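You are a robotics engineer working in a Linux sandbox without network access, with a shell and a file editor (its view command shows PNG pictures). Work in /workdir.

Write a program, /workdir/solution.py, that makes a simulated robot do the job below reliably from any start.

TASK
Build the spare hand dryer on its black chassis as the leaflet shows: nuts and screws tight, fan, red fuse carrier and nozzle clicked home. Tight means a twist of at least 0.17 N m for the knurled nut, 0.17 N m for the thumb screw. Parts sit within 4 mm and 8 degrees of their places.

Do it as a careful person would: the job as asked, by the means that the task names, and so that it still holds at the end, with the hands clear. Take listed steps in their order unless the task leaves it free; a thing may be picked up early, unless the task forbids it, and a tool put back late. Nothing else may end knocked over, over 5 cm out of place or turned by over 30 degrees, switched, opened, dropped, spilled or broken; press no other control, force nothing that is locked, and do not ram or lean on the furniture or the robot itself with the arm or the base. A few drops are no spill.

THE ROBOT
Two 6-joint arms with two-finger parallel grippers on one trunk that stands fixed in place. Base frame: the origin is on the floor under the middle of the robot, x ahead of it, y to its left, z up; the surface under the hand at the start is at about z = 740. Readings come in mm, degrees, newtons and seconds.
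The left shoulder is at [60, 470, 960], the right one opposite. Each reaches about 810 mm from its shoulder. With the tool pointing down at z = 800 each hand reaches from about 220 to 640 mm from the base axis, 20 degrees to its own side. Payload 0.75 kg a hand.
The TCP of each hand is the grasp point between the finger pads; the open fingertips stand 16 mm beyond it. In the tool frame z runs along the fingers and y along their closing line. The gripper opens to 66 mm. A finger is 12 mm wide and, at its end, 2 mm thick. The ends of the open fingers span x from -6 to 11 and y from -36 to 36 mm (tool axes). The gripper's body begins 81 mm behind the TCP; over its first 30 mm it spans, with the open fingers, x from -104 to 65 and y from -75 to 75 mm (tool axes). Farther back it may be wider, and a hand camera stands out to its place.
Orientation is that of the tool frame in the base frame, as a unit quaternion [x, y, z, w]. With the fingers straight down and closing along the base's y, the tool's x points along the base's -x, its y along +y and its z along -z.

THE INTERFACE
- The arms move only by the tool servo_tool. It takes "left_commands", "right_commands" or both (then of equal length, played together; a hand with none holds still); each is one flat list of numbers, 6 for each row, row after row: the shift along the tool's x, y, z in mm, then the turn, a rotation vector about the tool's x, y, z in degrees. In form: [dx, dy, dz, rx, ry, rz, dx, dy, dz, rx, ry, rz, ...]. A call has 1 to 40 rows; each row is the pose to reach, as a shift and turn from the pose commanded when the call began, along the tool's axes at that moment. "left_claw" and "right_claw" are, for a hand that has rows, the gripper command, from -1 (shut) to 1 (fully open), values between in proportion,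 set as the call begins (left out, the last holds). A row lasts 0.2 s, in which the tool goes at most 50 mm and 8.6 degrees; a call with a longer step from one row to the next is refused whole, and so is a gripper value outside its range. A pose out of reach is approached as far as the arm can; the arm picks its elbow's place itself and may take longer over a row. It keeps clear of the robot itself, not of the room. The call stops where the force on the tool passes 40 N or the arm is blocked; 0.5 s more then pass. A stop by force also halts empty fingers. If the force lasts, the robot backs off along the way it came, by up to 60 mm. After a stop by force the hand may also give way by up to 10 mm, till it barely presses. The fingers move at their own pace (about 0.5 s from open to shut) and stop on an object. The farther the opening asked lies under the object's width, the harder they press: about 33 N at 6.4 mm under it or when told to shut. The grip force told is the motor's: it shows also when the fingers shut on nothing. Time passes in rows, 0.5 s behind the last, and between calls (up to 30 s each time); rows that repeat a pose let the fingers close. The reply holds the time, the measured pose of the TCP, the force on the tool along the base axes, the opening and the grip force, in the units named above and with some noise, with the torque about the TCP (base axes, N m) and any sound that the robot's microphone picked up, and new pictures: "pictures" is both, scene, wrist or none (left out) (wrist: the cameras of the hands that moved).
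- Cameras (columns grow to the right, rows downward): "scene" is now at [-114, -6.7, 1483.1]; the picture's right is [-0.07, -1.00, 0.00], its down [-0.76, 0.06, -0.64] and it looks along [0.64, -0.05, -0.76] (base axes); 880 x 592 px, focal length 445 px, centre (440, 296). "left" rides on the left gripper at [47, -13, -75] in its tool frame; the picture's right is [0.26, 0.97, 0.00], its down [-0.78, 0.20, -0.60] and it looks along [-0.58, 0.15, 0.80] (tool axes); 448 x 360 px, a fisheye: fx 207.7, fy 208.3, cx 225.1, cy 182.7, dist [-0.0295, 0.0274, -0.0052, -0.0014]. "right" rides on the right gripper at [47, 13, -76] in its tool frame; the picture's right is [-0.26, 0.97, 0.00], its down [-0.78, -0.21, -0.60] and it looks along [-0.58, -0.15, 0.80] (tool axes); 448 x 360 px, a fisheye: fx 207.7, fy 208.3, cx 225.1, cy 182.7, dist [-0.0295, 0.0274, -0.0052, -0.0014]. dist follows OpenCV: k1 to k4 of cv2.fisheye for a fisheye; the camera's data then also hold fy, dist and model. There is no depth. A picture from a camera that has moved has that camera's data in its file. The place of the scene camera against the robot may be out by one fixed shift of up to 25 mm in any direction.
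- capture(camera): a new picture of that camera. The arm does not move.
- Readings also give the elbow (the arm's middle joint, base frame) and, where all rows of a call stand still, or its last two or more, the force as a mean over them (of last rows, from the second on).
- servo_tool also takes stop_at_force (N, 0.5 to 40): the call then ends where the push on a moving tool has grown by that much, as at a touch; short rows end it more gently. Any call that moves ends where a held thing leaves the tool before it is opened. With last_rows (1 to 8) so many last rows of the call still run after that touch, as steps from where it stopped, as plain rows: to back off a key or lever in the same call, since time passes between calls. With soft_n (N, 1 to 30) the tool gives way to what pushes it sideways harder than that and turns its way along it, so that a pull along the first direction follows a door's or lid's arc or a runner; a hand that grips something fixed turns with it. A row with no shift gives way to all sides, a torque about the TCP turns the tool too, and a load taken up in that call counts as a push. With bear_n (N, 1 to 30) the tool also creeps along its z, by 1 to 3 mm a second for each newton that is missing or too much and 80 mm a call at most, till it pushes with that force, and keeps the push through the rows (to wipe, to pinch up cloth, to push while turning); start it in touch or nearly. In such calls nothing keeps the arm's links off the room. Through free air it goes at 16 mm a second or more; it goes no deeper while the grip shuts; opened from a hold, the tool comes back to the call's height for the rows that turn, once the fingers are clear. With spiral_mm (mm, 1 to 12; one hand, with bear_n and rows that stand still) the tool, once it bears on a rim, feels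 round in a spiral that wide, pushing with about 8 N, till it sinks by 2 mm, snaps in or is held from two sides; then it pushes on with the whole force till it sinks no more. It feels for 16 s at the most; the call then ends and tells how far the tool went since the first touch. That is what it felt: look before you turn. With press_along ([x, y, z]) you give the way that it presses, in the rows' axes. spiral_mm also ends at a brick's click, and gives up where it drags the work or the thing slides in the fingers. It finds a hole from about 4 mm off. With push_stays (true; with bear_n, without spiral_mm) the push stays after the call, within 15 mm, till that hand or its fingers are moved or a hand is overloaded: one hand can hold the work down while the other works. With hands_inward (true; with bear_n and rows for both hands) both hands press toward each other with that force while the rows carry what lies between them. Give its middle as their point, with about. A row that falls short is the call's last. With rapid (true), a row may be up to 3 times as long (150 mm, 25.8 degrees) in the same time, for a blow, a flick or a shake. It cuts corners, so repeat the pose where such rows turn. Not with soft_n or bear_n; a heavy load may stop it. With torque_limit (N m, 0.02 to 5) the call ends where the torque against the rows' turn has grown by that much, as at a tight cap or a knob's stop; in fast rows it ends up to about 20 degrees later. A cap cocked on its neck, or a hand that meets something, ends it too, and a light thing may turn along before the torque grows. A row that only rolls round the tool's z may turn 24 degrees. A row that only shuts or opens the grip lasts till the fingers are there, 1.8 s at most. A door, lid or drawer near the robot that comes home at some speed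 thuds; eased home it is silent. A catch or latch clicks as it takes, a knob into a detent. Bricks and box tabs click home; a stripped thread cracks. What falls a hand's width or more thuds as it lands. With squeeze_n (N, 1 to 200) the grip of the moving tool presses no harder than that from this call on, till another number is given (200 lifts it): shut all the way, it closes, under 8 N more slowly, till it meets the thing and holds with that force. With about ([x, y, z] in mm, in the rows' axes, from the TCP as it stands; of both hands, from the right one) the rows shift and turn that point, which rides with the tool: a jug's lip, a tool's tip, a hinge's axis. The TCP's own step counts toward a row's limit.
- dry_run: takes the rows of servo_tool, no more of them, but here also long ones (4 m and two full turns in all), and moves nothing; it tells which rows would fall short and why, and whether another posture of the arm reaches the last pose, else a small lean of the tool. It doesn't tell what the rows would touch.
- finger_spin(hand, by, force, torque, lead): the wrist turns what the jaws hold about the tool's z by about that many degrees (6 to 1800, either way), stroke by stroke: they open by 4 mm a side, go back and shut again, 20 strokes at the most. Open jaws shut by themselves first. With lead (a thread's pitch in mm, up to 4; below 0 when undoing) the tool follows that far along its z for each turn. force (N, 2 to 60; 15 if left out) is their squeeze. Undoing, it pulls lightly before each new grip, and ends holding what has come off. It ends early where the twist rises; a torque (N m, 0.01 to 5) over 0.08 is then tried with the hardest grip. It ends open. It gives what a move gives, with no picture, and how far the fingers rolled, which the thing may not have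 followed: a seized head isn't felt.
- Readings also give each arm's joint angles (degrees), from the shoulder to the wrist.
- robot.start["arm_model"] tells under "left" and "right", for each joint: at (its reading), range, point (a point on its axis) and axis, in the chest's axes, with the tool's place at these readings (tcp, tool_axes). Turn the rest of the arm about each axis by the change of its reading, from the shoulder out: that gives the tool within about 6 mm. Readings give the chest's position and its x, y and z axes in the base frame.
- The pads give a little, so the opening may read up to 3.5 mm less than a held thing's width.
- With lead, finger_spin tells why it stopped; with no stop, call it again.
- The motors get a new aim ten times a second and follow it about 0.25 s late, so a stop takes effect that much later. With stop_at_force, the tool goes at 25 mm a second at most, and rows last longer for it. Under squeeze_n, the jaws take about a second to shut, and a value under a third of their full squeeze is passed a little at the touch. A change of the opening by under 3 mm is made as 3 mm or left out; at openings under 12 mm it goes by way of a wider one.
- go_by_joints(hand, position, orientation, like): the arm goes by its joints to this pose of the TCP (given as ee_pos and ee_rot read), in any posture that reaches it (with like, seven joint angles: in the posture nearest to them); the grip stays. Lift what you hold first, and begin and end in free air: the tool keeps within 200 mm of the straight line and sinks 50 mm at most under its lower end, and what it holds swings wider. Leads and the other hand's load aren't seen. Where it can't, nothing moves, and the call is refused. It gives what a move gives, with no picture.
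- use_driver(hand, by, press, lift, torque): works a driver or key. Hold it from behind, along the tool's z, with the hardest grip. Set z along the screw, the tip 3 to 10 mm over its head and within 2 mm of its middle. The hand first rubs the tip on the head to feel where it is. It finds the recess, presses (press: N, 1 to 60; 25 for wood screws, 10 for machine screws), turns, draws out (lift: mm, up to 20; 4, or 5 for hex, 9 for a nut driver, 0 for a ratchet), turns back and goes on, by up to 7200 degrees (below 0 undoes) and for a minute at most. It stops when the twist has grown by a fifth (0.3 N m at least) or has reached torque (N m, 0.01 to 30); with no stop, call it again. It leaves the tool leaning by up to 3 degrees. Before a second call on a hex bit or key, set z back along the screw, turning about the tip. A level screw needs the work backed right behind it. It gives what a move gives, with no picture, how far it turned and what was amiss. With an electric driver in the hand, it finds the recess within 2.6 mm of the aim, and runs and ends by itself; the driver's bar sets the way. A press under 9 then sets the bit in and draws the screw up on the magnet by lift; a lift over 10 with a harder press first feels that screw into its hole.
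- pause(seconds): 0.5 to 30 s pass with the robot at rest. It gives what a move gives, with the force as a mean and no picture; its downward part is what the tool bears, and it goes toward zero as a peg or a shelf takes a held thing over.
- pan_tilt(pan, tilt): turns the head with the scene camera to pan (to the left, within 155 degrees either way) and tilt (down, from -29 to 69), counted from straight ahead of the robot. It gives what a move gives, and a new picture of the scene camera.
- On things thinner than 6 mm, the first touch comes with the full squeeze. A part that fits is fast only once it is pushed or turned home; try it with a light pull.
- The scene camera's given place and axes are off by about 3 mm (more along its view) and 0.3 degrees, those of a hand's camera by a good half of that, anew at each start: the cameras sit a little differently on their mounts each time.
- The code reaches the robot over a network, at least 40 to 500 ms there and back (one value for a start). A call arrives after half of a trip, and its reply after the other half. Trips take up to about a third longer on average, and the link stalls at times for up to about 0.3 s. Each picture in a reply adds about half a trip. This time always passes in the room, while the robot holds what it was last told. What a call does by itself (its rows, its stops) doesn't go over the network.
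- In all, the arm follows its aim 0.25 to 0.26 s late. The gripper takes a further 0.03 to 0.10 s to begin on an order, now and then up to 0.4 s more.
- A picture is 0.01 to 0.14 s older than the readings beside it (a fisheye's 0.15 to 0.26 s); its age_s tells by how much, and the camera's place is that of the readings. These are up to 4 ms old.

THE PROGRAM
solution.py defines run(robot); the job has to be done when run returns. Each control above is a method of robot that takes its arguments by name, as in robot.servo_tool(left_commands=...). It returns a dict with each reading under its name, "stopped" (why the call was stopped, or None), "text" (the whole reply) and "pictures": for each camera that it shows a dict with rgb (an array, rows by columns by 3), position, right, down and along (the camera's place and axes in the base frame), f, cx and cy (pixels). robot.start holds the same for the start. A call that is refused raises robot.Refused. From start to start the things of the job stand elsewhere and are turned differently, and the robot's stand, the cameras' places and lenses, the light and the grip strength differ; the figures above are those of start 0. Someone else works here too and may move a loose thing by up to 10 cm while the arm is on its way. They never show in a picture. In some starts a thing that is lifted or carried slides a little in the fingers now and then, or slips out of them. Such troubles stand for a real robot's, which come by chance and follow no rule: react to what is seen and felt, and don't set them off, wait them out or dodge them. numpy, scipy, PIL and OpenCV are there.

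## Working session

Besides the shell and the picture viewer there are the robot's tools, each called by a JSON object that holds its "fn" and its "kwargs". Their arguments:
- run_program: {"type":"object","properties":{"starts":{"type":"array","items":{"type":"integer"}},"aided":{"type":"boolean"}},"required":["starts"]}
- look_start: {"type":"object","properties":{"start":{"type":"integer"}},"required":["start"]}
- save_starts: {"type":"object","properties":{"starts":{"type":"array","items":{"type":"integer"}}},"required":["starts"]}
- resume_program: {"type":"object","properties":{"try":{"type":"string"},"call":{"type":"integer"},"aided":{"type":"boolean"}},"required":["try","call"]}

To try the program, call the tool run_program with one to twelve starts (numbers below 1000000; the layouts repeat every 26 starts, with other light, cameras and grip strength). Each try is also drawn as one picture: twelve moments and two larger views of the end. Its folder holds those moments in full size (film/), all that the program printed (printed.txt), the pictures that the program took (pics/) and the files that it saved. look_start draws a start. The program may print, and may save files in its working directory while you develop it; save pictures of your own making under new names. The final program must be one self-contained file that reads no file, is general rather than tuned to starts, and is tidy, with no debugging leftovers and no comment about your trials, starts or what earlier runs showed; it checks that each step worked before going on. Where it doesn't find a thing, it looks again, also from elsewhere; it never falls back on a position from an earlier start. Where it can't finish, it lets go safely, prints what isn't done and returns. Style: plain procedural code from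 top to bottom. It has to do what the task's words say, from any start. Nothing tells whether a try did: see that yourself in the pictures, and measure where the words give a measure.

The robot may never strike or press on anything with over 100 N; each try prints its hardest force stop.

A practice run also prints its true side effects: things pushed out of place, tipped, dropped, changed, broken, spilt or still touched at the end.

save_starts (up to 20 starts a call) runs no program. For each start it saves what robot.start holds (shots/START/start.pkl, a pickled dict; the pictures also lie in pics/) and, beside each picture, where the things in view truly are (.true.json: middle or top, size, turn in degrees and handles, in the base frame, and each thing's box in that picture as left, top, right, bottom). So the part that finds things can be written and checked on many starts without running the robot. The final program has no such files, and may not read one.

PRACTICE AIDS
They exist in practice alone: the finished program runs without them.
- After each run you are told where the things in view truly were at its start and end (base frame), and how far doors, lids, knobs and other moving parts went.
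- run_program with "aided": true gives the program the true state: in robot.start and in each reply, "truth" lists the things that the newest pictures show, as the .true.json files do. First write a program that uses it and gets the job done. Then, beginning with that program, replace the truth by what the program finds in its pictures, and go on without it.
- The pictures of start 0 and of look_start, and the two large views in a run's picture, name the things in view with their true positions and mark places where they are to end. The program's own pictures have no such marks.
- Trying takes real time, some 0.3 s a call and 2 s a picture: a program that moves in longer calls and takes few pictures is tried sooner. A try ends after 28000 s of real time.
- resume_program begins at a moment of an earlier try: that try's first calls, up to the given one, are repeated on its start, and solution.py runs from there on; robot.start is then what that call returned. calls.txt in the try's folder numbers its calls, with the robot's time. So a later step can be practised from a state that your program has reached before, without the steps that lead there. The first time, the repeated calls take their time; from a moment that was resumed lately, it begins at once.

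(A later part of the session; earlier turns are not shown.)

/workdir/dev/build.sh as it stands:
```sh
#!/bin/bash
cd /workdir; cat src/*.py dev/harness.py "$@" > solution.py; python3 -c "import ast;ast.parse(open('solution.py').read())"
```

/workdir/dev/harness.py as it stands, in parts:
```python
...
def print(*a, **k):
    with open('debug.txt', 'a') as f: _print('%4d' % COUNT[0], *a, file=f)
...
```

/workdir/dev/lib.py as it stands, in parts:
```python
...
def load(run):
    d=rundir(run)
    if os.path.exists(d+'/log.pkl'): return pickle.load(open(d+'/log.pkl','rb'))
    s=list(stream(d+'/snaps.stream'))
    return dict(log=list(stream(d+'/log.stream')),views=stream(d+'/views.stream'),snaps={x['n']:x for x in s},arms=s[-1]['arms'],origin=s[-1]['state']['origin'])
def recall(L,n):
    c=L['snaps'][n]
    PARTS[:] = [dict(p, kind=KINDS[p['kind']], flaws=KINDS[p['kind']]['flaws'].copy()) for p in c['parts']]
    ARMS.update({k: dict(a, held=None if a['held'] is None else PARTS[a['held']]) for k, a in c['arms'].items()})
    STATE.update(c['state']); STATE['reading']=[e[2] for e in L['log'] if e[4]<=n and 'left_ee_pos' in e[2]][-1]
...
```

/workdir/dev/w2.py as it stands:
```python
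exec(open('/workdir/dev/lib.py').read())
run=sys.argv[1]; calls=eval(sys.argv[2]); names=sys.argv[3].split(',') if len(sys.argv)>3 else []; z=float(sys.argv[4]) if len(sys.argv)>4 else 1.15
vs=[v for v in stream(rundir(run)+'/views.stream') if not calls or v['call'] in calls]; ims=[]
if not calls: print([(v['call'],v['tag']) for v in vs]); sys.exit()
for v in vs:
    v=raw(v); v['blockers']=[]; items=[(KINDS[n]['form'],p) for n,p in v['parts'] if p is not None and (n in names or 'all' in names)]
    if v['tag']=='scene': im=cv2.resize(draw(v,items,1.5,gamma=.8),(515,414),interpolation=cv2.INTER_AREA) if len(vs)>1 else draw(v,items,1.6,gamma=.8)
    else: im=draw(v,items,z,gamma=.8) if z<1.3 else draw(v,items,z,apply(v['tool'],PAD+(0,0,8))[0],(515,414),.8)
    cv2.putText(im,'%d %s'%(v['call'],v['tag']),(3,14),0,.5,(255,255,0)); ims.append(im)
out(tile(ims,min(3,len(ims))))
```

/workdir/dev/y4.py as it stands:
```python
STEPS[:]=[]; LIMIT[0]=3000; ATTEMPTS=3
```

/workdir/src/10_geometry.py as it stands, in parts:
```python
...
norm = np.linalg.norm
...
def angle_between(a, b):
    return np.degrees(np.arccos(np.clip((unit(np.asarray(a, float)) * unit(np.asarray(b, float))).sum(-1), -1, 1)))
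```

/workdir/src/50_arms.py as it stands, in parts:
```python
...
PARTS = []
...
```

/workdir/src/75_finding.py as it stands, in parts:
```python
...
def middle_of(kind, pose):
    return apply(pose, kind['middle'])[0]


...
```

```bash
cd /workdir; dev/build.sh dev/y4.py
```

```text
(no output)
```

{"fn": "run_program", "kwargs": {"starts": [104,106,107,109,111,113,116,118,119,121,122,124], "aided": true}}

```text
start 104: the program ran to its end; ended at 619 s after 190 calls; force stops 0; side effects: none; picture: runs/041_start104/film.png
truly, at the start (base frame, mm): motor middle [508.0, 186.0, 774.0], turned -6.0 degrees; dryer cover middle [547.0, -397.0, 802.0], turned -13.0 degrees; heater cassette middle [395.0, 118.0, 777.0], turned -90.0 degrees; sensor board middle [463.0, 356.0, 746.0], turned 15.0 degrees; air filter middle [317.0, 250.0, 777.0], turned -29.0 degrees; capacitor middle [500.0, 246.0, 775.0], turned -152.0 degrees; motor mount middle [328.0, -167.0, 755.0], turned -133.0 degrees; motor mount middle [337.0, 8.0, 755.0], turned 116.0 degrees; fan wheel middle [575.0, 94.0, 758.0], turned 167.0 degrees; fuse carrier middle [646.0, 109.0, 756.0], turned 141.0 degrees; nozzle middle [360.0, -375.0, 762.0], turned -90.0 degrees; knurled nut middle [627.0, 201.0, 756.0], turned -52.0 degrees; thumb screw middle [348.0, -59.0, 760.0], turned -27.0 degrees; knurled nut middle [497.0, 47.0, 756.0], turned -100.0 degrees; thumb screw middle [360.0, -283.0, 764.0], turned 90.0 degrees; grey work board middle [485.0, -70.0, 751.0], turned -90.0 degrees
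truly, at the end (base frame, mm): motor middle [508.0, 186.0, 774.0], turned -6.0 degrees; dryer cover middle [547.0, -397.0, 802.0], turned -13.0 degrees; heater cassette middle [395.0, 118.0, 777.0], turned -90.0 degrees; sensor board middle [463.0, 356.0, 746.0], turned 15.0 degrees; air filter middle [317.0, 250.0, 777.0], turned -29.0 degrees; capacitor middle [500.0, 246.0, 775.0], turned -152.0 degrees; motor mount middle [328.0, -167.0, 755.0], turned -133.0 degrees; motor mount middle [393.0, -35.0, 755.0], turned 116.0 degrees; fan wheel middle [575.0, 94.0, 758.0], turned 167.0 degrees; fuse carrier middle [646.0, 109.0, 756.0], turned 141.0 degrees; nozzle middle [360.0, -375.0, 762.0], turned -90.0 degrees; knurled nut middle [627.0, 201.0, 756.0], turned -52.0 degrees; thumb screw middle [348.0, -59.0, 760.0], turned -27.0 degrees; knurled nut middle [497.0, 47.0, 756.0], turned -100.0 degrees; thumb screw middle [360.0, -283.0, 764.0], turned 90.0 degrees
real 685

start 106: the program ran to its end; ended at 547 s after 193 calls; force stops 0; side effects: none; picture: runs/041_start106/film.png
truly, at the start (base frame, mm): motor middle [628.0, 315.0, 774.0], turned -173.0 degrees; dryer cover middle [530.0, -215.0, 802.0], turned -90.0 degrees; heater cassette middle [510.0, 359.0, 777.0], turned 52.0 degrees; sensor board middle [348.0, 74.0, 776.0], turned 112.0 degrees; air filter middle [316.0, 414.0, 777.0], turned -19.0 degrees; capacitor middle [647.0, 97.0, 775.0], turned 180.0 degrees; motor mount middle [376.0, 399.0, 755.0], turned 15.0 degrees; motor mount middle [608.0, 147.0, 755.0], turned -100.0 degrees; fan wheel middle [511.0, 248.0, 758.0], turned 7.0 degrees; fuse carrier middle [438.0, 244.0, 756.0], turned 83.0 degrees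; nozzle middle [364.0, -315.0, 762.0], turned -17.0 degrees; knurled nut middle [595.0, 411.0, 756.0], turned -40.0 degrees; thumb screw middle [326.0, -107.0, 761.0], turned -101.0 degrees; knurled nut middle [307.0, 322.0, 752.0], turned 63.0 degrees; thumb screw middle [394.0, -181.0, 761.0], turned 92.0 degrees; grey work board middle [485.0, 30.0, 751.0], turned -90.0 degrees
truly, at the end (base frame, mm): motor middle [628.0, 315.0, 774.0], turned -173.0 degrees; dryer cover middle [530.0, -215.0, 802.0], turned -90.0 degrees; heater cassette middle [510.0, 359.0, 777.0], turned 52.0 degrees; sensor board middle [348.0, 74.0, 776.0], turned 112.0 degrees; air filter middle [316.0, 414.0, 777.0], turned -19.0 degrees; capacitor middle [647.0, 97.0, 775.0], turned 180.0 degrees; motor mount middle [376.0, 399.0, 755.0], turned 15.0 degrees; motor mount middle [608.0, 147.0, 755.0], turned -100.0 degrees; fan wheel middle [511.0, 248.0, 758.0], turned 7.0 degrees; fuse carrier middle [438.0, 244.0, 756.0], turned 83.0 degrees; nozzle middle [364.0, -315.0, 762.0], turned -17.0 degrees; knurled nut middle [595.0, 411.0, 756.0], turned -40.0 degrees; thumb screw middle [326.0, -107.0, 761.0], turned -101.0 degrees; knurled nut middle [307.0, 322.0, 752.0], turned 63.0 degrees; thumb screw middle [412.0, -245.0, 761.0], turned -3.0 degrees
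real 720

start 107: the program ran to its end; ended at 454 s after 149 calls; force stops 0; side effects: none; picture: runs/041_start107/film.png
truly, at the start (base frame, mm): motor middle [618.0, 384.0, 771.0], turned 92.0 degrees; dryer cover middle [480.0, -215.0, 802.0], turned -90.0 degrees; heater cassette middle [454.0, 391.0, 777.0], turned -67.0 degrees; sensor board middle [515.0, 292.0, 776.0], turned 151.0 degrees; air filter middle [423.0, 278.0, 777.0], turned -78.0 degrees; capacitor middle [523.0, 368.0, 775.0], turned 107.0 degrees; motor mount middle [253.0, -66.0, 750.0], turned -91.0 degrees; motor mount middle [531.0, 236.0, 755.0], turned -95.0 degrees; fan wheel middle [475.0, 173.0, 758.0], turned 0.0 degrees; fuse carrier middle [609.0, 80.0, 755.0], turned -47.0 degrees; nozzle middle [334.0, -305.0, 762.0], turned 88.0 degrees; knurled nut middle [250.0, 326.0, 751.0], turned -86.0 degrees; thumb screw middle [279.0, 171.0, 760.0], turned -176.0 degrees; knurled nut middle [313.0, 412.0, 756.0], turned 170.0 degrees; thumb screw middle [312.0, -242.0, 760.0], turned -129.0 degrees; grey work board middle [435.0, 30.0, 751.0], turned -90.0 degrees
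truly, at the end (base frame, mm): motor middle [618.0, 384.0, 771.0], turned 92.0 degrees; dryer cover middle [480.0, -215.0, 802.0], turned -90.0 degrees; heater cassette middle [454.0, 391.0, 777.0], turned -67.0 degrees; sensor board middle [515.0, 292.0, 776.0], turned 151.0 degrees; air filter middle [423.0, 278.0, 777.0], turned -78.0 degrees; capacitor middle [523.0, 368.0, 775.0], turned 107.0 degrees; motor mount middle [253.0, -66.0, 750.0], turned -91.0 degrees; motor mount middle [531.0, 236.0, 755.0], turned -95.0 degrees; fan wheel middle [475.0, 173.0, 758.0], turned 0.0 degrees; fuse carrier middle [609.0, 80.0, 755.0], turned -47.0 degrees; nozzle middle [334.0, -305.0, 762.0], turned 88.0 degrees; knurled nut middle [250.0, 326.0, 751.0], turned -86.0 degrees; thumb screw middle [279.0, 171.0, 760.0], turned -176.0 degrees; knurled nut middle [313.0, 412.0, 756.0], turned 170.0 degrees; thumb screw middle [312.0, -242.0, 760.0], turned -129.0 degrees
real 590

start 109: the program ran to its end; ended at 550 s after 195 calls; force stops 0; side effects: none; picture: runs/041_start109/film.png
truly, at the start (base frame, mm): motor middle [623.0, 392.0, 774.0], turned 142.0 degrees; dryer cover middle [530.0, -215.0, 802.0], turned -90.0 degrees; heater cassette middle [605.0, 286.0, 777.0], turned -161.0 degrees; sensor board middle [393.0, 361.0, 776.0], turned -13.0 degrees; air filter middle [468.0, 305.0, 777.0], turned 155.0 degrees; capacitor middle [353.0, 128.0, 775.0], turned -6.0 degrees; motor mount middle [664.0, 161.0, 751.0], turned -26.0 degrees; motor mount middle [357.0, 83.0, 755.0], turned 168.0 degrees; fan wheel middle [444.0, 208.0, 758.0], turned -25.0 degrees; fuse carrier middle [309.0, 90.0, 754.0], turned 92.0 degrees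; nozzle middle [375.0, -290.0, 762.0], turned 89.0 degrees; knurled nut middle [363.0, 19.0, 756.0], turned 147.0 degrees; thumb screw middle [336.0, -344.0, 760.0], turned -91.0 degrees; knurled nut middle [364.0, 415.0, 756.0], turned 132.0 degrees; thumb screw middle [360.0, -183.0, 764.0], turned 90.0 degrees; grey work board middle [485.0, 30.0, 751.0], turned -90.0 degrees
truly, at the end (base frame, mm): motor middle [623.0, 392.0, 774.0], turned 142.0 degrees; dryer cover middle [530.0, -215.0, 802.0], turned -90.0 degrees; heater cassette middle [605.0, 286.0, 777.0], turned -161.0 degrees; sensor board middle [393.0, 361.0, 776.0], turned -13.0 degrees; air filter middle [468.0, 305.0, 777.0], turned 155.0 degrees; capacitor middle [353.0, 128.0, 775.0], turned -6.0 degrees; motor mount middle [664.0, 161.0, 751.0], turned -26.0 degrees; motor mount middle [357.0, 83.0, 755.0], turned 168.0 degrees; fan wheel middle [444.0, 208.0, 758.0], turned -25.0 degrees; fuse carrier middle [309.0, 90.0, 754.0], turned 92.0 degrees; nozzle middle [375.0, -290.0, 762.0], turned 89.0 degrees; knurled nut middle [363.0, 19.0, 756.0], turned 147.0 degrees; thumb screw middle [417.0, -333.0, 760.0], turned -75.0 degrees; knurled nut middle [364.0, 415.0, 756.0], turned 132.0 degrees; thumb screw middle [360.0, -183.0, 764.0], turned 90.0 degrees
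real 705

start 111: the program ran to its end; ended at 496 s after 160 calls; force stops 0; side effects: none; picture: runs/041_start111/film.png
truly, at the start (base frame, mm): motor middle [628.0, 285.0, 774.0], turned -47.0 degrees; dryer cover middle [530.0, -265.0, 802.0], turned -90.0 degrees; heater cassette middle [497.0, 357.0, 777.0], turned 45.0 degrees; sensor board middle [602.0, 148.0, 776.0], turned -154.0 degrees; air filter middle [340.0, 272.0, 777.0], turned 126.0 degrees; capacitor middle [320.0, 77.0, 775.0], turned -4.0 degrees; motor mount middle [344.0, 334.0, 755.0], turned -59.0 degrees; motor mount middle [358.0, -66.0, 755.0], turned -15.0 degrees; fan wheel middle [310.0, 12.0, 757.0], turned -1.0 degrees; fuse carrier middle [480.0, 217.0, 756.0], turned -93.0 degrees; nozzle middle [364.0, -302.0, 762.0], turned 138.0 degrees; knurled nut middle [345.0, 136.0, 756.0], turned -89.0 degrees; thumb screw middle [393.0, -162.0, 760.0], turned -65.0 degrees; knurled nut middle [394.0, 271.0, 756.0], turned -92.0 degrees; thumb screw middle [360.0, -233.0, 764.0], turned 90.0 degrees; grey work board middle [485.0, -20.0, 751.0], turned -90.0 degrees
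truly, at the end (base frame, mm): motor middle [628.0, 285.0, 774.0], turned -47.0 degrees; dryer cover middle [530.0, -265.0, 802.0], turned -90.0 degrees; heater cassette middle [497.0, 357.0, 777.0], turned 45.0 degrees; sensor board middle [602.0, 148.0, 776.0], turned -154.0 degrees; air filter middle [340.0, 272.0, 777.0], turned 126.0 degrees; capacitor middle [320.0, 77.0, 775.0], turned -4.0 degrees; motor mount middle [344.0, 334.0, 755.0], turned -59.0 degrees; motor mount middle [358.0, -66.0, 755.0], turned -15.0 degrees; fan wheel middle [310.0, 12.0, 757.0], turned -1.0 degrees; fuse carrier middle [480.0, 217.0, 756.0], turned -93.0 degrees; nozzle middle [364.0, -302.0, 762.0], turned 138.0 degrees; knurled nut middle [345.0, 136.0, 756.0], turned -89.0 degrees; thumb screw middle [393.0, -162.0, 760.0], turned -65.0 degrees; knurled nut middle [394.0, 271.0, 756.0], turned -92.0 degrees; thumb screw middle [360.0, -233.0, 764.0], turned 90.0 degrees
real 634

start 113: the program ran to its end; ended at 499 s after 182 calls; force stops 0; side effects: none; picture: runs/041_start113/film.png
truly, at the start (base frame, mm): motor middle [555.0, 228.0, 774.0], turned -72.0 degrees; dryer cover middle [483.0, -431.0, 802.0], turned -163.0 degrees; heater cassette middle [464.0, 127.0, 777.0], turned 83.0 degrees; sensor board middle [388.0, 298.0, 750.0], turned 49.0 degrees; air filter middle [290.0, 218.0, 777.0], turned 110.0 degrees; capacitor middle [268.0, 21.0, 775.0], turned 107.0 degrees; motor mount middle [388.0, 105.0, 755.0], turned -164.0 degrees; motor mount middle [534.0, 123.0, 755.0], turned 73.0 degrees; fan wheel middle [534.0, 31.0, 758.0], turned 73.0 degrees; fuse carrier middle [429.0, 39.0, 756.0], turned 141.0 degrees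; nozzle middle [292.0, -390.0, 762.0], turned -89.0 degrees; knurled nut middle [580.0, 95.0, 756.0], turned -112.0 degrees; thumb screw middle [319.0, -209.0, 760.0], turned 107.0 degrees; knurled nut middle [289.0, 269.0, 756.0], turned -25.0 degrees; thumb screw middle [310.0, -333.0, 764.0], turned 90.0 degrees; grey work board middle [435.0, -120.0, 751.0], turned -90.0 degrees
truly, at the end (base frame, mm): motor middle [555.0, 228.0, 774.0], turned -72.0 degrees; dryer cover middle [483.0, -431.0, 802.0], turned -163.0 degrees; heater cassette middle [464.0, 127.0, 777.0], turned 83.0 degrees; sensor board middle [388.0, 298.0, 750.0], turned 49.0 degrees; air filter middle [290.0, 218.0, 777.0], turned 110.0 degrees; capacitor middle [268.0, 21.0, 775.0], turned 107.0 degrees; motor mount middle [388.0, 105.0, 755.0], turned -164.0 degrees; motor mount middle [506.0, 87.0, 755.0], turned 69.0 degrees; fan wheel middle [534.0, 31.0, 758.0], turned 73.0 degrees; fuse carrier middle [429.0, 39.0, 756.0], turned 141.0 degrees; nozzle middle [292.0, -390.0, 762.0], turned -89.0 degrees; knurled nut middle [580.0, 95.0, 756.0], turned -112.0 degrees; thumb screw middle [319.0, -209.0, 760.0], turned 107.0 degrees; knurled nut middle [289.0, 269.0, 756.0], turned -25.0 degrees; thumb screw middle [310.0, -333.0, 764.0], turned 90.0 degrees
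real 593

start 116: the program ran to its end; ended at 440 s after 153 calls; force stops 0; side effects: none; picture: runs/041_start116/film.png
truly, at the start (base frame, mm): motor middle [652.0, 394.0, 774.0], turned -23.0 degrees; dryer cover middle [525.0, -264.0, 802.0], turned -1.0 degrees; heater cassette middle [538.0, 298.0, 777.0], turned -66.0 degrees; sensor board middle [427.0, 198.0, 776.0], turned -161.0 degrees; air filter middle [383.0, 305.0, 777.0], turned -109.0 degrees; capacitor middle [326.0, 178.0, 775.0], turned -161.0 degrees; motor mount middle [407.0, 408.0, 755.0], turned 36.0 degrees; motor mount middle [438.0, 243.0, 755.0], turned 4.0 degrees; fan wheel middle [600.0, 182.0, 758.0], turned 90.0 degrees; fuse carrier middle [362.0, -63.0, 756.0], turned 66.0 degrees; nozzle middle [369.0, -296.0, 762.0], turned -37.0 degrees; knurled nut middle [481.0, 411.0, 756.0], turned -54.0 degrees; thumb screw middle [305.0, -168.0, 751.0], turned 64.0 degrees; knurled nut middle [598.0, 313.0, 756.0], turned 112.0 degrees; thumb screw middle [358.0, -220.0, 760.0], turned 22.0 degrees; grey work board middle [485.0, 30.0, 751.0], turned -90.0 degrees
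truly, at the end (base frame, mm): motor middle [652.0, 394.0, 774.0], turned -23.0 degrees; dryer cover middle [525.0, -264.0, 802.0], turned -1.0 degrees; heater cassette middle [538.0, 298.0, 777.0], turned -66.0 degrees; sensor board middle [427.0, 198.0, 776.0], turned -161.0 degrees; air filter middle [383.0, 305.0, 777.0], turned -109.0 degrees; capacitor middle [326.0, 178.0, 775.0], turned -161.0 degrees; motor mount middle [407.0, 408.0, 755.0], turned 36.0 degrees; motor mount middle [438.0, 243.0, 755.0], turned 4.0 degrees; fan wheel middle [600.0, 182.0, 758.0], turned 90.0 degrees; fuse carrier middle [362.0, -63.0, 756.0], turned 66.0 degrees; nozzle middle [369.0, -296.0, 762.0], turned -37.0 degrees; knurled nut middle [481.0, 411.0, 756.0], turned -54.0 degrees; thumb screw middle [305.0, -168.0, 751.0], turned 64.0 degrees; knurled nut middle [598.0, 313.0, 756.0], turned 112.0 degrees; thumb screw middle [358.0, -220.0, 760.0], turned 22.0 degrees
real 566

start 118: the program ran to its end; ended at 514 s after 190 calls; force stops 0; side effects: none; picture: runs/041_start118/film.png
truly, at the start (base frame, mm): motor middle [607.0, 206.0, 774.0], turned -50.0 degrees; dryer cover middle [502.0, -491.0, 802.0], turned 0.0 degrees; heater cassette middle [488.0, 17.0, 777.0], turned -170.0 degrees; sensor board middle [362.0, -107.0, 776.0], turned -97.0 degrees; air filter middle [395.0, -24.0, 777.0], turned 78.0 degrees; capacitor middle [338.0, 107.0, 775.0], turned 42.0 degrees; motor mount middle [473.0, 231.0, 750.0], turned -179.0 degrees; motor mount middle [306.0, 230.0, 746.0], turned -110.0 degrees; fan wheel middle [600.0, -18.0, 758.0], turned 90.0 degrees; fuse carrier middle [511.0, 224.0, 755.0], turned 153.0 degrees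; nozzle middle [362.0, -439.0, 762.0], turned -9.0 degrees; knurled nut middle [339.0, 31.0, 756.0], turned -14.0 degrees; thumb screw middle [362.0, -206.0, 760.0], turned 14.0 degrees; knurled nut middle [503.0, 119.0, 756.0], turned -37.0 degrees; thumb screw middle [360.0, -383.0, 764.0], turned 90.0 degrees; grey work board middle [485.0, -170.0, 751.0], turned -90.0 degrees
truly, at the end (base frame, mm): motor middle [607.0, 206.0, 774.0], turned -50.0 degrees; dryer cover middle [502.0, -491.0, 802.0], turned 0.0 degrees; heater cassette middle [488.0, 17.0, 777.0], turned -170.0 degrees; sensor board middle [362.0, -107.0, 776.0], turned -97.0 degrees; air filter middle [395.0, -24.0, 777.0], turned 78.0 degrees; capacitor middle [338.0, 107.0, 775.0], turned 42.0 degrees; motor mount middle [473.0, 231.0, 750.0], turned -179.0 degrees; motor mount middle [306.0, 230.0, 746.0], turned -110.0 degrees; fan wheel middle [600.0, -18.0, 758.0], turned 90.0 degrees; fuse carrier middle [511.0, 224.0, 755.0], turned 153.0 degrees; nozzle middle [362.0, -439.0, 762.0], turned -9.0 degrees; knurled nut middle [339.0, 31.0, 756.0], turned -14.0 degrees; thumb screw middle [362.0, -206.0, 760.0], turned 15.0 degrees; knurled nut middle [429.0, 68.0, 756.0], turned -35.0 degrees; thumb screw middle [360.0, -383.0, 764.0], turned 90.0 degrees
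real 673

start 119: the program ran to its end; ended at 502 s after 167 calls; force stops 0; side effects: none; picture: runs/041_start119/film.png
truly, at the start (base frame, mm): motor middle [630.0, 237.0, 774.0], turned 39.0 degrees; dryer cover middle [530.0, -315.0, 802.0], turned -90.0 degrees; heater cassette middle [322.0, 222.0, 777.0], turned 77.0 degrees; sensor board middle [419.0, 202.0, 776.0], turned 147.0 degrees; air filter middle [442.0, 80.0, 777.0], turned 49.0 degrees; capacitor middle [510.0, 45.0, 775.0], turned 110.0 degrees; motor mount middle [630.0, 137.0, 755.0], turned 50.0 degrees; motor mount middle [491.0, 328.0, 751.0], turned -71.0 degrees; fan wheel middle [637.0, 71.0, 758.0], turned -60.0 degrees; fuse carrier middle [354.0, -78.0, 756.0], turned 116.0 degrees; nozzle middle [375.0, -378.0, 762.0], turned 164.0 degrees; knurled nut middle [435.0, 328.0, 752.0], turned 37.0 degrees; thumb screw middle [307.0, 30.0, 751.0], turned -53.0 degrees; knurled nut middle [320.0, -35.0, 756.0], turned -10.0 degrees; thumb screw middle [360.0, -283.0, 764.0], turned 90.0 degrees; grey work board middle [485.0, -70.0, 751.0], turned -90.0 degrees
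truly, at the end (base frame, mm): motor middle [630.0, 237.0, 774.0], turned 39.0 degrees; dryer cover middle [530.0, -315.0, 802.0], turned -90.0 degrees; heater cassette middle [322.0, 222.0, 777.0], turned 77.0 degrees; sensor board middle [419.0, 202.0, 776.0], turned 147.0 degrees; air filter middle [442.0, 80.0, 777.0], turned 49.0 degrees; capacitor middle [510.0, 45.0, 775.0], turned 110.0 degrees; motor mount middle [630.0, 137.0, 755.0], turned 50.0 degrees; motor mount middle [491.0, 328.0, 751.0], turned -71.0 degrees; fan wheel middle [637.0, 71.0, 758.0], turned -60.0 degrees; fuse carrier middle [354.0, -78.0, 756.0], turned 116.0 degrees; nozzle middle [375.0, -378.0, 762.0], turned 164.0 degrees; knurled nut middle [435.0, 328.0, 752.0], turned 37.0 degrees; thumb screw middle [307.0, 30.0, 751.0], turned -53.0 degrees; knurled nut middle [320.0, -35.0, 756.0], turned -10.0 degrees; thumb screw middle [360.0, -283.0, 764.0], turned 90.0 degrees
real 614

start 121: the program ran to its end; ended at 479 s after 162 calls; force stops 0; side effects: none; picture: runs/041_start121/film.png
truly, at the start (base frame, mm): motor middle [600.0, 212.0, 774.0], turned -87.0 degrees; dryer cover middle [524.0, -297.0, 802.0], turned -2.0 degrees; heater cassette middle [529.0, 304.0, 777.0], turned 46.0 degrees; sensor board middle [323.0, 308.0, 776.0], turned -114.0 degrees; air filter middle [387.0, 309.0, 777.0], turned 76.0 degrees; capacitor middle [455.0, 360.0, 752.0], turned 3.0 degrees; motor mount middle [488.0, 162.0, 755.0], turned 106.0 degrees; motor mount middle [303.0, -45.0, 750.0], turned 90.0 degrees; fan wheel middle [600.0, 82.0, 758.0], turned 90.0 degrees; fuse carrier middle [424.0, 238.0, 756.0], turned 123.0 degrees; nozzle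 middle [360.0, -375.0, 762.0], turned -90.0 degrees; knurled nut middle [536.0, 122.0, 756.0], turned 162.0 degrees; thumb screw middle [322.0, -251.0, 760.0], turned 108.0 degrees; knurled nut middle [516.0, 210.0, 756.0], turned 36.0 degrees; thumb screw middle [393.0, -288.0, 760.0], turned 177.0 degrees; grey work board middle [485.0, -70.0, 751.0], turned -90.0 degrees
truly, at the end (base frame, mm): motor middle [600.0, 212.0, 774.0], turned -87.0 degrees; dryer cover middle [524.0, -297.0, 802.0], turned -2.0 degrees; heater cassette middle [529.0, 304.0, 777.0], turned 46.0 degrees; sensor board middle [323.0, 308.0, 776.0], turned -114.0 degrees; air filter middle [387.0, 309.0, 777.0], turned 76.0 degrees; capacitor middle [455.0, 360.0, 752.0], turned 3.0 degrees; motor mount middle [488.0, 162.0, 755.0], turned 106.0 degrees; motor mount middle [303.0, -45.0, 750.0], turned 90.0 degrees; fan wheel middle [600.0, 82.0, 758.0], turned 90.0 degrees; fuse carrier middle [424.0, 238.0, 756.0], turned 123.0 degrees; nozzle middle [360.0, -375.0, 762.0], turned -90.0 degrees; knurled nut middle [536.0, 122.0, 756.0], turned 162.0 degrees; thumb screw middle [322.0, -251.0, 760.0], turned 108.0 degrees; knurled nut middle [516.0, 210.0, 756.0], turned 36.0 degrees; thumb screw middle [393.0, -288.0, 760.0], turned 177.0 degrees
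real 600

start 122: the program ran to its end; ended at 566 s after 195 calls; force stops 0; side effects: none; picture: runs/041_start122/film.png
truly, at the start (base frame, mm): motor middle [516.0, 336.0, 774.0], turned 107.0 degrees; dryer cover middle [480.0, -265.0, 802.0], turned -90.0 degrees; heater cassette middle [431.0, 246.0, 777.0], turned 119.0 degrees; sensor board middle [281.0, 73.0, 776.0], turned 90.0 degrees; air filter middle [481.0, 164.0, 777.0], turned 74.0 degrees; capacitor middle [352.0, 361.0, 775.0], turned -170.0 degrees; motor mount middle [426.0, -129.0, 755.0], turned 97.0 degrees; motor mount middle [277.0, 131.0, 755.0], turned 10.0 degrees; fan wheel middle [283.0, -73.0, 758.0], turned -46.0 degrees; fuse carrier middle [558.0, 114.0, 756.0], turned 80.0 degrees; nozzle middle [294.0, -306.0, 762.0], turned -159.0 degrees; knurled nut middle [395.0, 347.0, 756.0], turned 158.0 degrees; thumb screw middle [337.0, -146.0, 761.0], turned -40.0 degrees; knurled nut middle [322.0, 130.0, 756.0], turned -32.0 degrees; thumb screw middle [345.0, -233.0, 760.0], turned -177.0 degrees; dryer chassis middle [470.0, -20.0, 795.0], turned -90.0 degrees
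truly, at the end (base frame, mm): motor middle [516.0, 336.0, 774.0], turned 107.0 degrees; dryer cover middle [480.0, -265.0, 802.0], turned -90.0 degrees; heater cassette middle [431.0, 246.0, 777.0], turned 119.0 degrees; sensor board middle [281.0, 73.0, 776.0], turned 90.0 degrees; air filter middle [481.0, 164.0, 777.0], turned 74.0 degrees; capacitor middle [352.0, 361.0, 775.0], turned -170.0 degrees; motor mount middle [426.0, -129.0, 755.0], turned 97.0 degrees; motor mount middle [277.0, 131.0, 755.0], turned 10.0 degrees; fan wheel middle [283.0, -73.0, 758.0], turned -46.0 degrees; fuse carrier middle [558.0, 114.0, 756.0], turned 80.0 degrees; nozzle middle [294.0, -306.0, 762.0], turned -159.0 degrees; knurled nut middle [395.0, 347.0, 756.0], turned 158.0 degrees; thumb screw middle [337.0, -146.0, 761.0], turned -40.0 degrees; knurled nut middle [322.0, 130.0, 756.0], turned -32.0 degrees; thumb screw middle [348.0, -322.0, 760.0], turned -179.0 degrees
real 691

start 124: the program ran to its end; ended at 508 s after 190 calls; force stops 0; side effects: none; picture: runs/041_start124/film.png
truly, at the start (base frame, mm): motor middle [595.0, 161.0, 774.0], turned -153.0 degrees; dryer cover middle [530.0, -483.0, 802.0], turned 19.0 degrees; heater cassette middle [465.0, -19.0, 777.0], turned 170.0 degrees; sensor board middle [351.0, 209.0, 776.0], turned 63.0 degrees; air filter middle [485.0, 116.0, 777.0], turned -2.0 degrees; capacitor middle [497.0, 32.0, 775.0], turned 88.0 degrees; motor mount middle [361.0, 98.0, 755.0], turned 141.0 degrees; fan wheel middle [622.0, 28.0, 758.0], turned -154.0 degrees; fuse carrier middle [311.0, -202.0, 755.0], turned 53.0 degrees; nozzle middle [356.0, -499.0, 762.0], turned -178.0 degrees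; knurled nut middle [418.0, 163.0, 756.0], turned 100.0 degrees; thumb screw middle [355.0, -11.0, 760.0], turned 165.0 degrees; knurled nut middle [415.0, 47.0, 756.0], turned -96.0 degrees; thumb screw middle [360.0, -383.0, 764.0], turned 90.0 degrees; grey work board middle [485.0, -170.0, 751.0], turned -90.0 degrees; dryer chassis middle [520.0, -170.0, 795.0], turned -90.0 degrees
truly, at the end (base frame, mm): motor middle [595.0, 161.0, 774.0], turned -153.0 degrees; dryer cover middle [530.0, -483.0, 802.0], turned 19.0 degrees; heater cassette middle [465.0, -19.0, 777.0], turned 170.0 degrees; sensor board middle [351.0, 209.0, 776.0], turned 63.0 degrees; air filter middle [485.0, 116.0, 777.0], turned -2.0 degrees; capacitor middle [497.0, 32.0, 775.0], turned 88.0 degrees; motor mount middle [361.0, 98.0, 755.0], turned 141.0 degrees; fan wheel middle [622.0, 28.0, 758.0], turned -154.0 degrees; fuse carrier middle [311.0, -202.0, 755.0], turned 53.0 degrees; nozzle middle [356.0, -499.0, 762.0], turned -178.0 degrees; knurled nut middle [418.0, 163.0, 756.0], turned 100.0 degrees; thumb screw middle [366.0, -86.0, 760.0], turned -162.0 degrees; knurled nut middle [415.0, 47.0, 756.0], turned -96.0 degrees; thumb screw middle [360.0, -383.0, 764.0], turned 90.0 degrees
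real 650
```

```bash
cd /workdir; cat > dev/st.py <<'EOF'
exec(open('/workdir/dev/lib.py').read())
for d in sorted(glob.glob('/workdir/runs/%s*'%sys.argv[1])):
    L=load(os.path.basename(d)); n=max(L['snaps']); recall(L,n); T={}
    tr=[]
    for c,kw,r,t,k in L['log']:
        for x in r.get('truth') or []: tr.append(x)
    b=[t for t in tr if t['name']=='dryer chassis'][0]; o=np.array([b['centre'][0],b['centre'][1],749.]); bad=[]
    for p in PARTS[1:]:
        c=[t for t in tr if t['name'].endswith(p['kind']['name'])]
        if p['pose'] is None: bad.append(p['kind']['name']+' None'); continue
        if not c: continue
        m=middle_of(p['kind'],p['pose']); t=min(c[::-1],key=lambda t:norm(t['centre']-o-m)); dd=t['centre']-o-m
        tilt=angle_between(p['pose'][:3,2],(0,0,1))
        if norm(dd)>3 or min(abs(tilt-t['tilt']),abs(180-tilt-t['tilt']))>6: bad.append('%s %s d%s tilt %d/%d'%(p['kind']['name'],m.round(),dd.round(),tilt,t['tilt']))
    print(os.path.basename(d),int(os.path.basename(d).split('start')[1])%26,'; '.join(bad))
EOF
python3 dev/st.py 041; grep -h "Trouble\|SHORT\|STOP" runs/041*/debug.txt; sed -n 1,60p runs/041_start104/debug.txt | cut -c1-100
```

```text
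041_start104 0 sensor board [-54. 426.  -2.] d[-3. -0. -1.] tilt 93/94
041_start106 2 thumb screw [-194. -137.    8.] d[-0. -0.  4.] tilt 89/90
041_start107 3 
041_start109 5 sensor board [-124.  332.   29.] d[-3. -1. -2.] tilt 0/0; motor [106. 361.  27.] d[-3.  1. -2.] tilt 1/0; knurled nut [-153.  386.    9.] d[-3. -1. -2.] tilt 0/0; thumb screw [102. 259.  29.] d[-262. -472.  -14.] tilt 90/0
041_start111 7 heater cassette [-27. 377.  25.] d[4. 0. 3.] tilt 0/0; motor [105. 306.  22.] d[ 3. -1.  3.] tilt 0/0; thumb screw [-126. -142.   13.] d[-1.  0. -2.] tilt 6/0; motor mount [-179.  352.    6.] d[3. 2. 0.] tilt 0/0
041_start113 9 
041_start116 12 
041_start118 14 thumb screw [-162. -210.   16.] d[ 2. -3. -1.] tilt 11/0
041_start119 15 
041_start121 17 thumb screw [-128. -218.   11.] d[ 1. -0.  0.] tilt 6/0
041_start122 18 capacitor [-122.  379.   24.] d[4. 2. 2.] tilt 0/0; heater cassette [-42. 265.  27.] d[3. 1. 1.] tilt 0/0; motor [ 42. 356.  24.] d[4. 0. 1.] tilt 0/0; knurled nut [-79. 365.   7.] d[4. 2. 0.] tilt 0/0
041_start124 20 
  45 @ calibrated clock 168 real 119 cpu 4 rss 143
  75   inspect sensor board [-54. 426.  -2.] 2 1.35 2.39
  79   inspect air filter [-201.  320.   30.] 2 1.69 0.54
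  83   inspect capacitor [-18. 317.  25.] 2 1.79 1.18
  89   inspect knurled nut [108. 271.   7.] 2 1.06 0.75
  93   inspect motor [ -9. 256.  25.] 2 0.55 0.26
  97   inspect heater cassette [-124.  188.   28.] 2 1.59 0.33
 104   inspect fuse carrier [127. 180.   9.] 2 1.63 0.43
 109   inspect fan wheel [ 57. 164.  10.] 2 1.74 0.87
 115   inspect knurled nut [-22. 117.   7.] 2 1.2 0.7
 121   inspect motor mount [-183.   78.    6.] 2 -0.56 0.04
 124   inspect motor mount [-183.   78.    6.] 3 -0.54 0.04
 129   inspect thumb screw [-172.   11.   11.] 2 1.72 0.84
 133   inspect motor mount [-193.  -97.    6.] 2 1.32 0.53
 137   inspect screw holder [-160. -185.    7.] 2 1.79 2.46
 141   inspect thumb screw [-161. -213.   15.] 2 1.21 0.21
 145   inspect nozzle [-161. -306.   12.] 2 0.74 2.51
 149   inspect cover [  26. -328.   52.] 2 0.95 1.15
 155   inspect motor mount [-183.   78.    6.] 2 -0.7 0.13
 158   inspect motor mount [-183.   78.    6.] 3 -0.69 0.01
 189   inspect motor mount [-127.   35.    6.] 2 1.43 0.99
 189 @ stock clock 610 real 680 cpu 58 rss 315
 190 @ end clock 619 real 685 cpu 58 rss 315
```

```bash
cd /workdir; tail -22 runs/041_start109/debug.txt | cut -c1-100; python3 dev/w2.py 041_start109 "[]" | tail -c 400; grep -h inspect runs/041*/debug.txt | awk '{q=$(NF-1); n=$3" "$4; if (q>0.1) print n, q}' | sed 's/\[.* / /' | sort | awk '{k=$1" "(NF>2?$2:""); v=$NF; if(!(k in lo)||v<lo[k])lo[k]=v; c[k]++; s[k]+=v} END{for(k in c) print k, lo[k], s[k]/c[k]}'
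```

```text
  85   inspect air filter [-50. 276.  28.] 2 1.65 0.02
  87   inspect air filter [-50. 276.  28.] 3 1.66 0.05
  89   inspect air filter [-50. 276.  28.] 4 1.69 0.53
  93   inspect heater cassette [ 88. 256.  29.] 2 1.28 0.38
  98   inspect fan wheel [-75. 179.  10.] 2 1.42 0.78
 104   inspect motor mount [147. 130.   3.] 2 1.03 0.51
 109   inspect capacitor [-167.   99.   25.] 2 1.8 0.94
 115   inspect fuse carrier [-210.   61.    5.] 2 1.01 0.11
 118   inspect fuse carrier [-210.   61.    5.] 3 0.96 0.27
 122   inspect motor mount [-163.   54.    6.] 2 1.15 0.72
 128   inspect knurled nut [-157.  -11.    7.] 2 1.44 0.73
 133   inspect screw holder [-160. -185.    7.] 2 1.78 2.47
 138   inspect thumb screw [-161. -213.   15.] 2 1.26 0.49
 142   inspect cover [   9. -245.   52.] 2 1.0 1.19
 147   inspect nozzle [-146. -320.   12.] 2 0.75 2.61
 153   inspect thumb screw [-185. -374.   11.] 2 -0.56 0.07
 156   inspect thumb screw [-185. -374.   11.] 3 -0.62 0.1
 162   inspect thumb screw [-185. -374.   11.] 2 -0.26 0.05
 165   inspect thumb screw [-185. -374.   11.] 3 -0.2 0.22
 194   inspect thumb screw [ 95. 269.  17.] 2 0.71 0.27
 194 @ stock clock 545 real 703 cpu 91 rss 313
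 195 @ end clock 550 real 705 cpu 91 rss 313
 'inspect'), (147, 'inspect'), (150, 'inspect'), (153, 'inspect'), (156, 'inspect'), (159, 'inspect'), (162, 'inspect'), (165, 'inspect'), (167, 'scene'), (169, 'overview'), (171, 'overview'), (173, 'overview'), (175, 'overview'), (177, 'overview'), (179, 'overview'), (182, 'overview'), (184, 'overview'), (186, 'overview'), (188, 'overview'), (190, 'overview'), (192, 'inspect'), (194, 'inspect')]
screw holder 1.38 1.83
knurled nut 0.52 1.0575
fuse carrier 0.95 1.34692
thumb screw 0.2 0.992759
motor mount 0.18 1.04679
cover  0.85 1
capacitor  1.08 1.61615
fan wheel 1.42 1.78083
sensor board 0.71 1.00083
heater cassette 0.67 1.23385
motor  0.37 0.594545
nozzle  0.74 0.841667
air filter 1.2 1.64533
```

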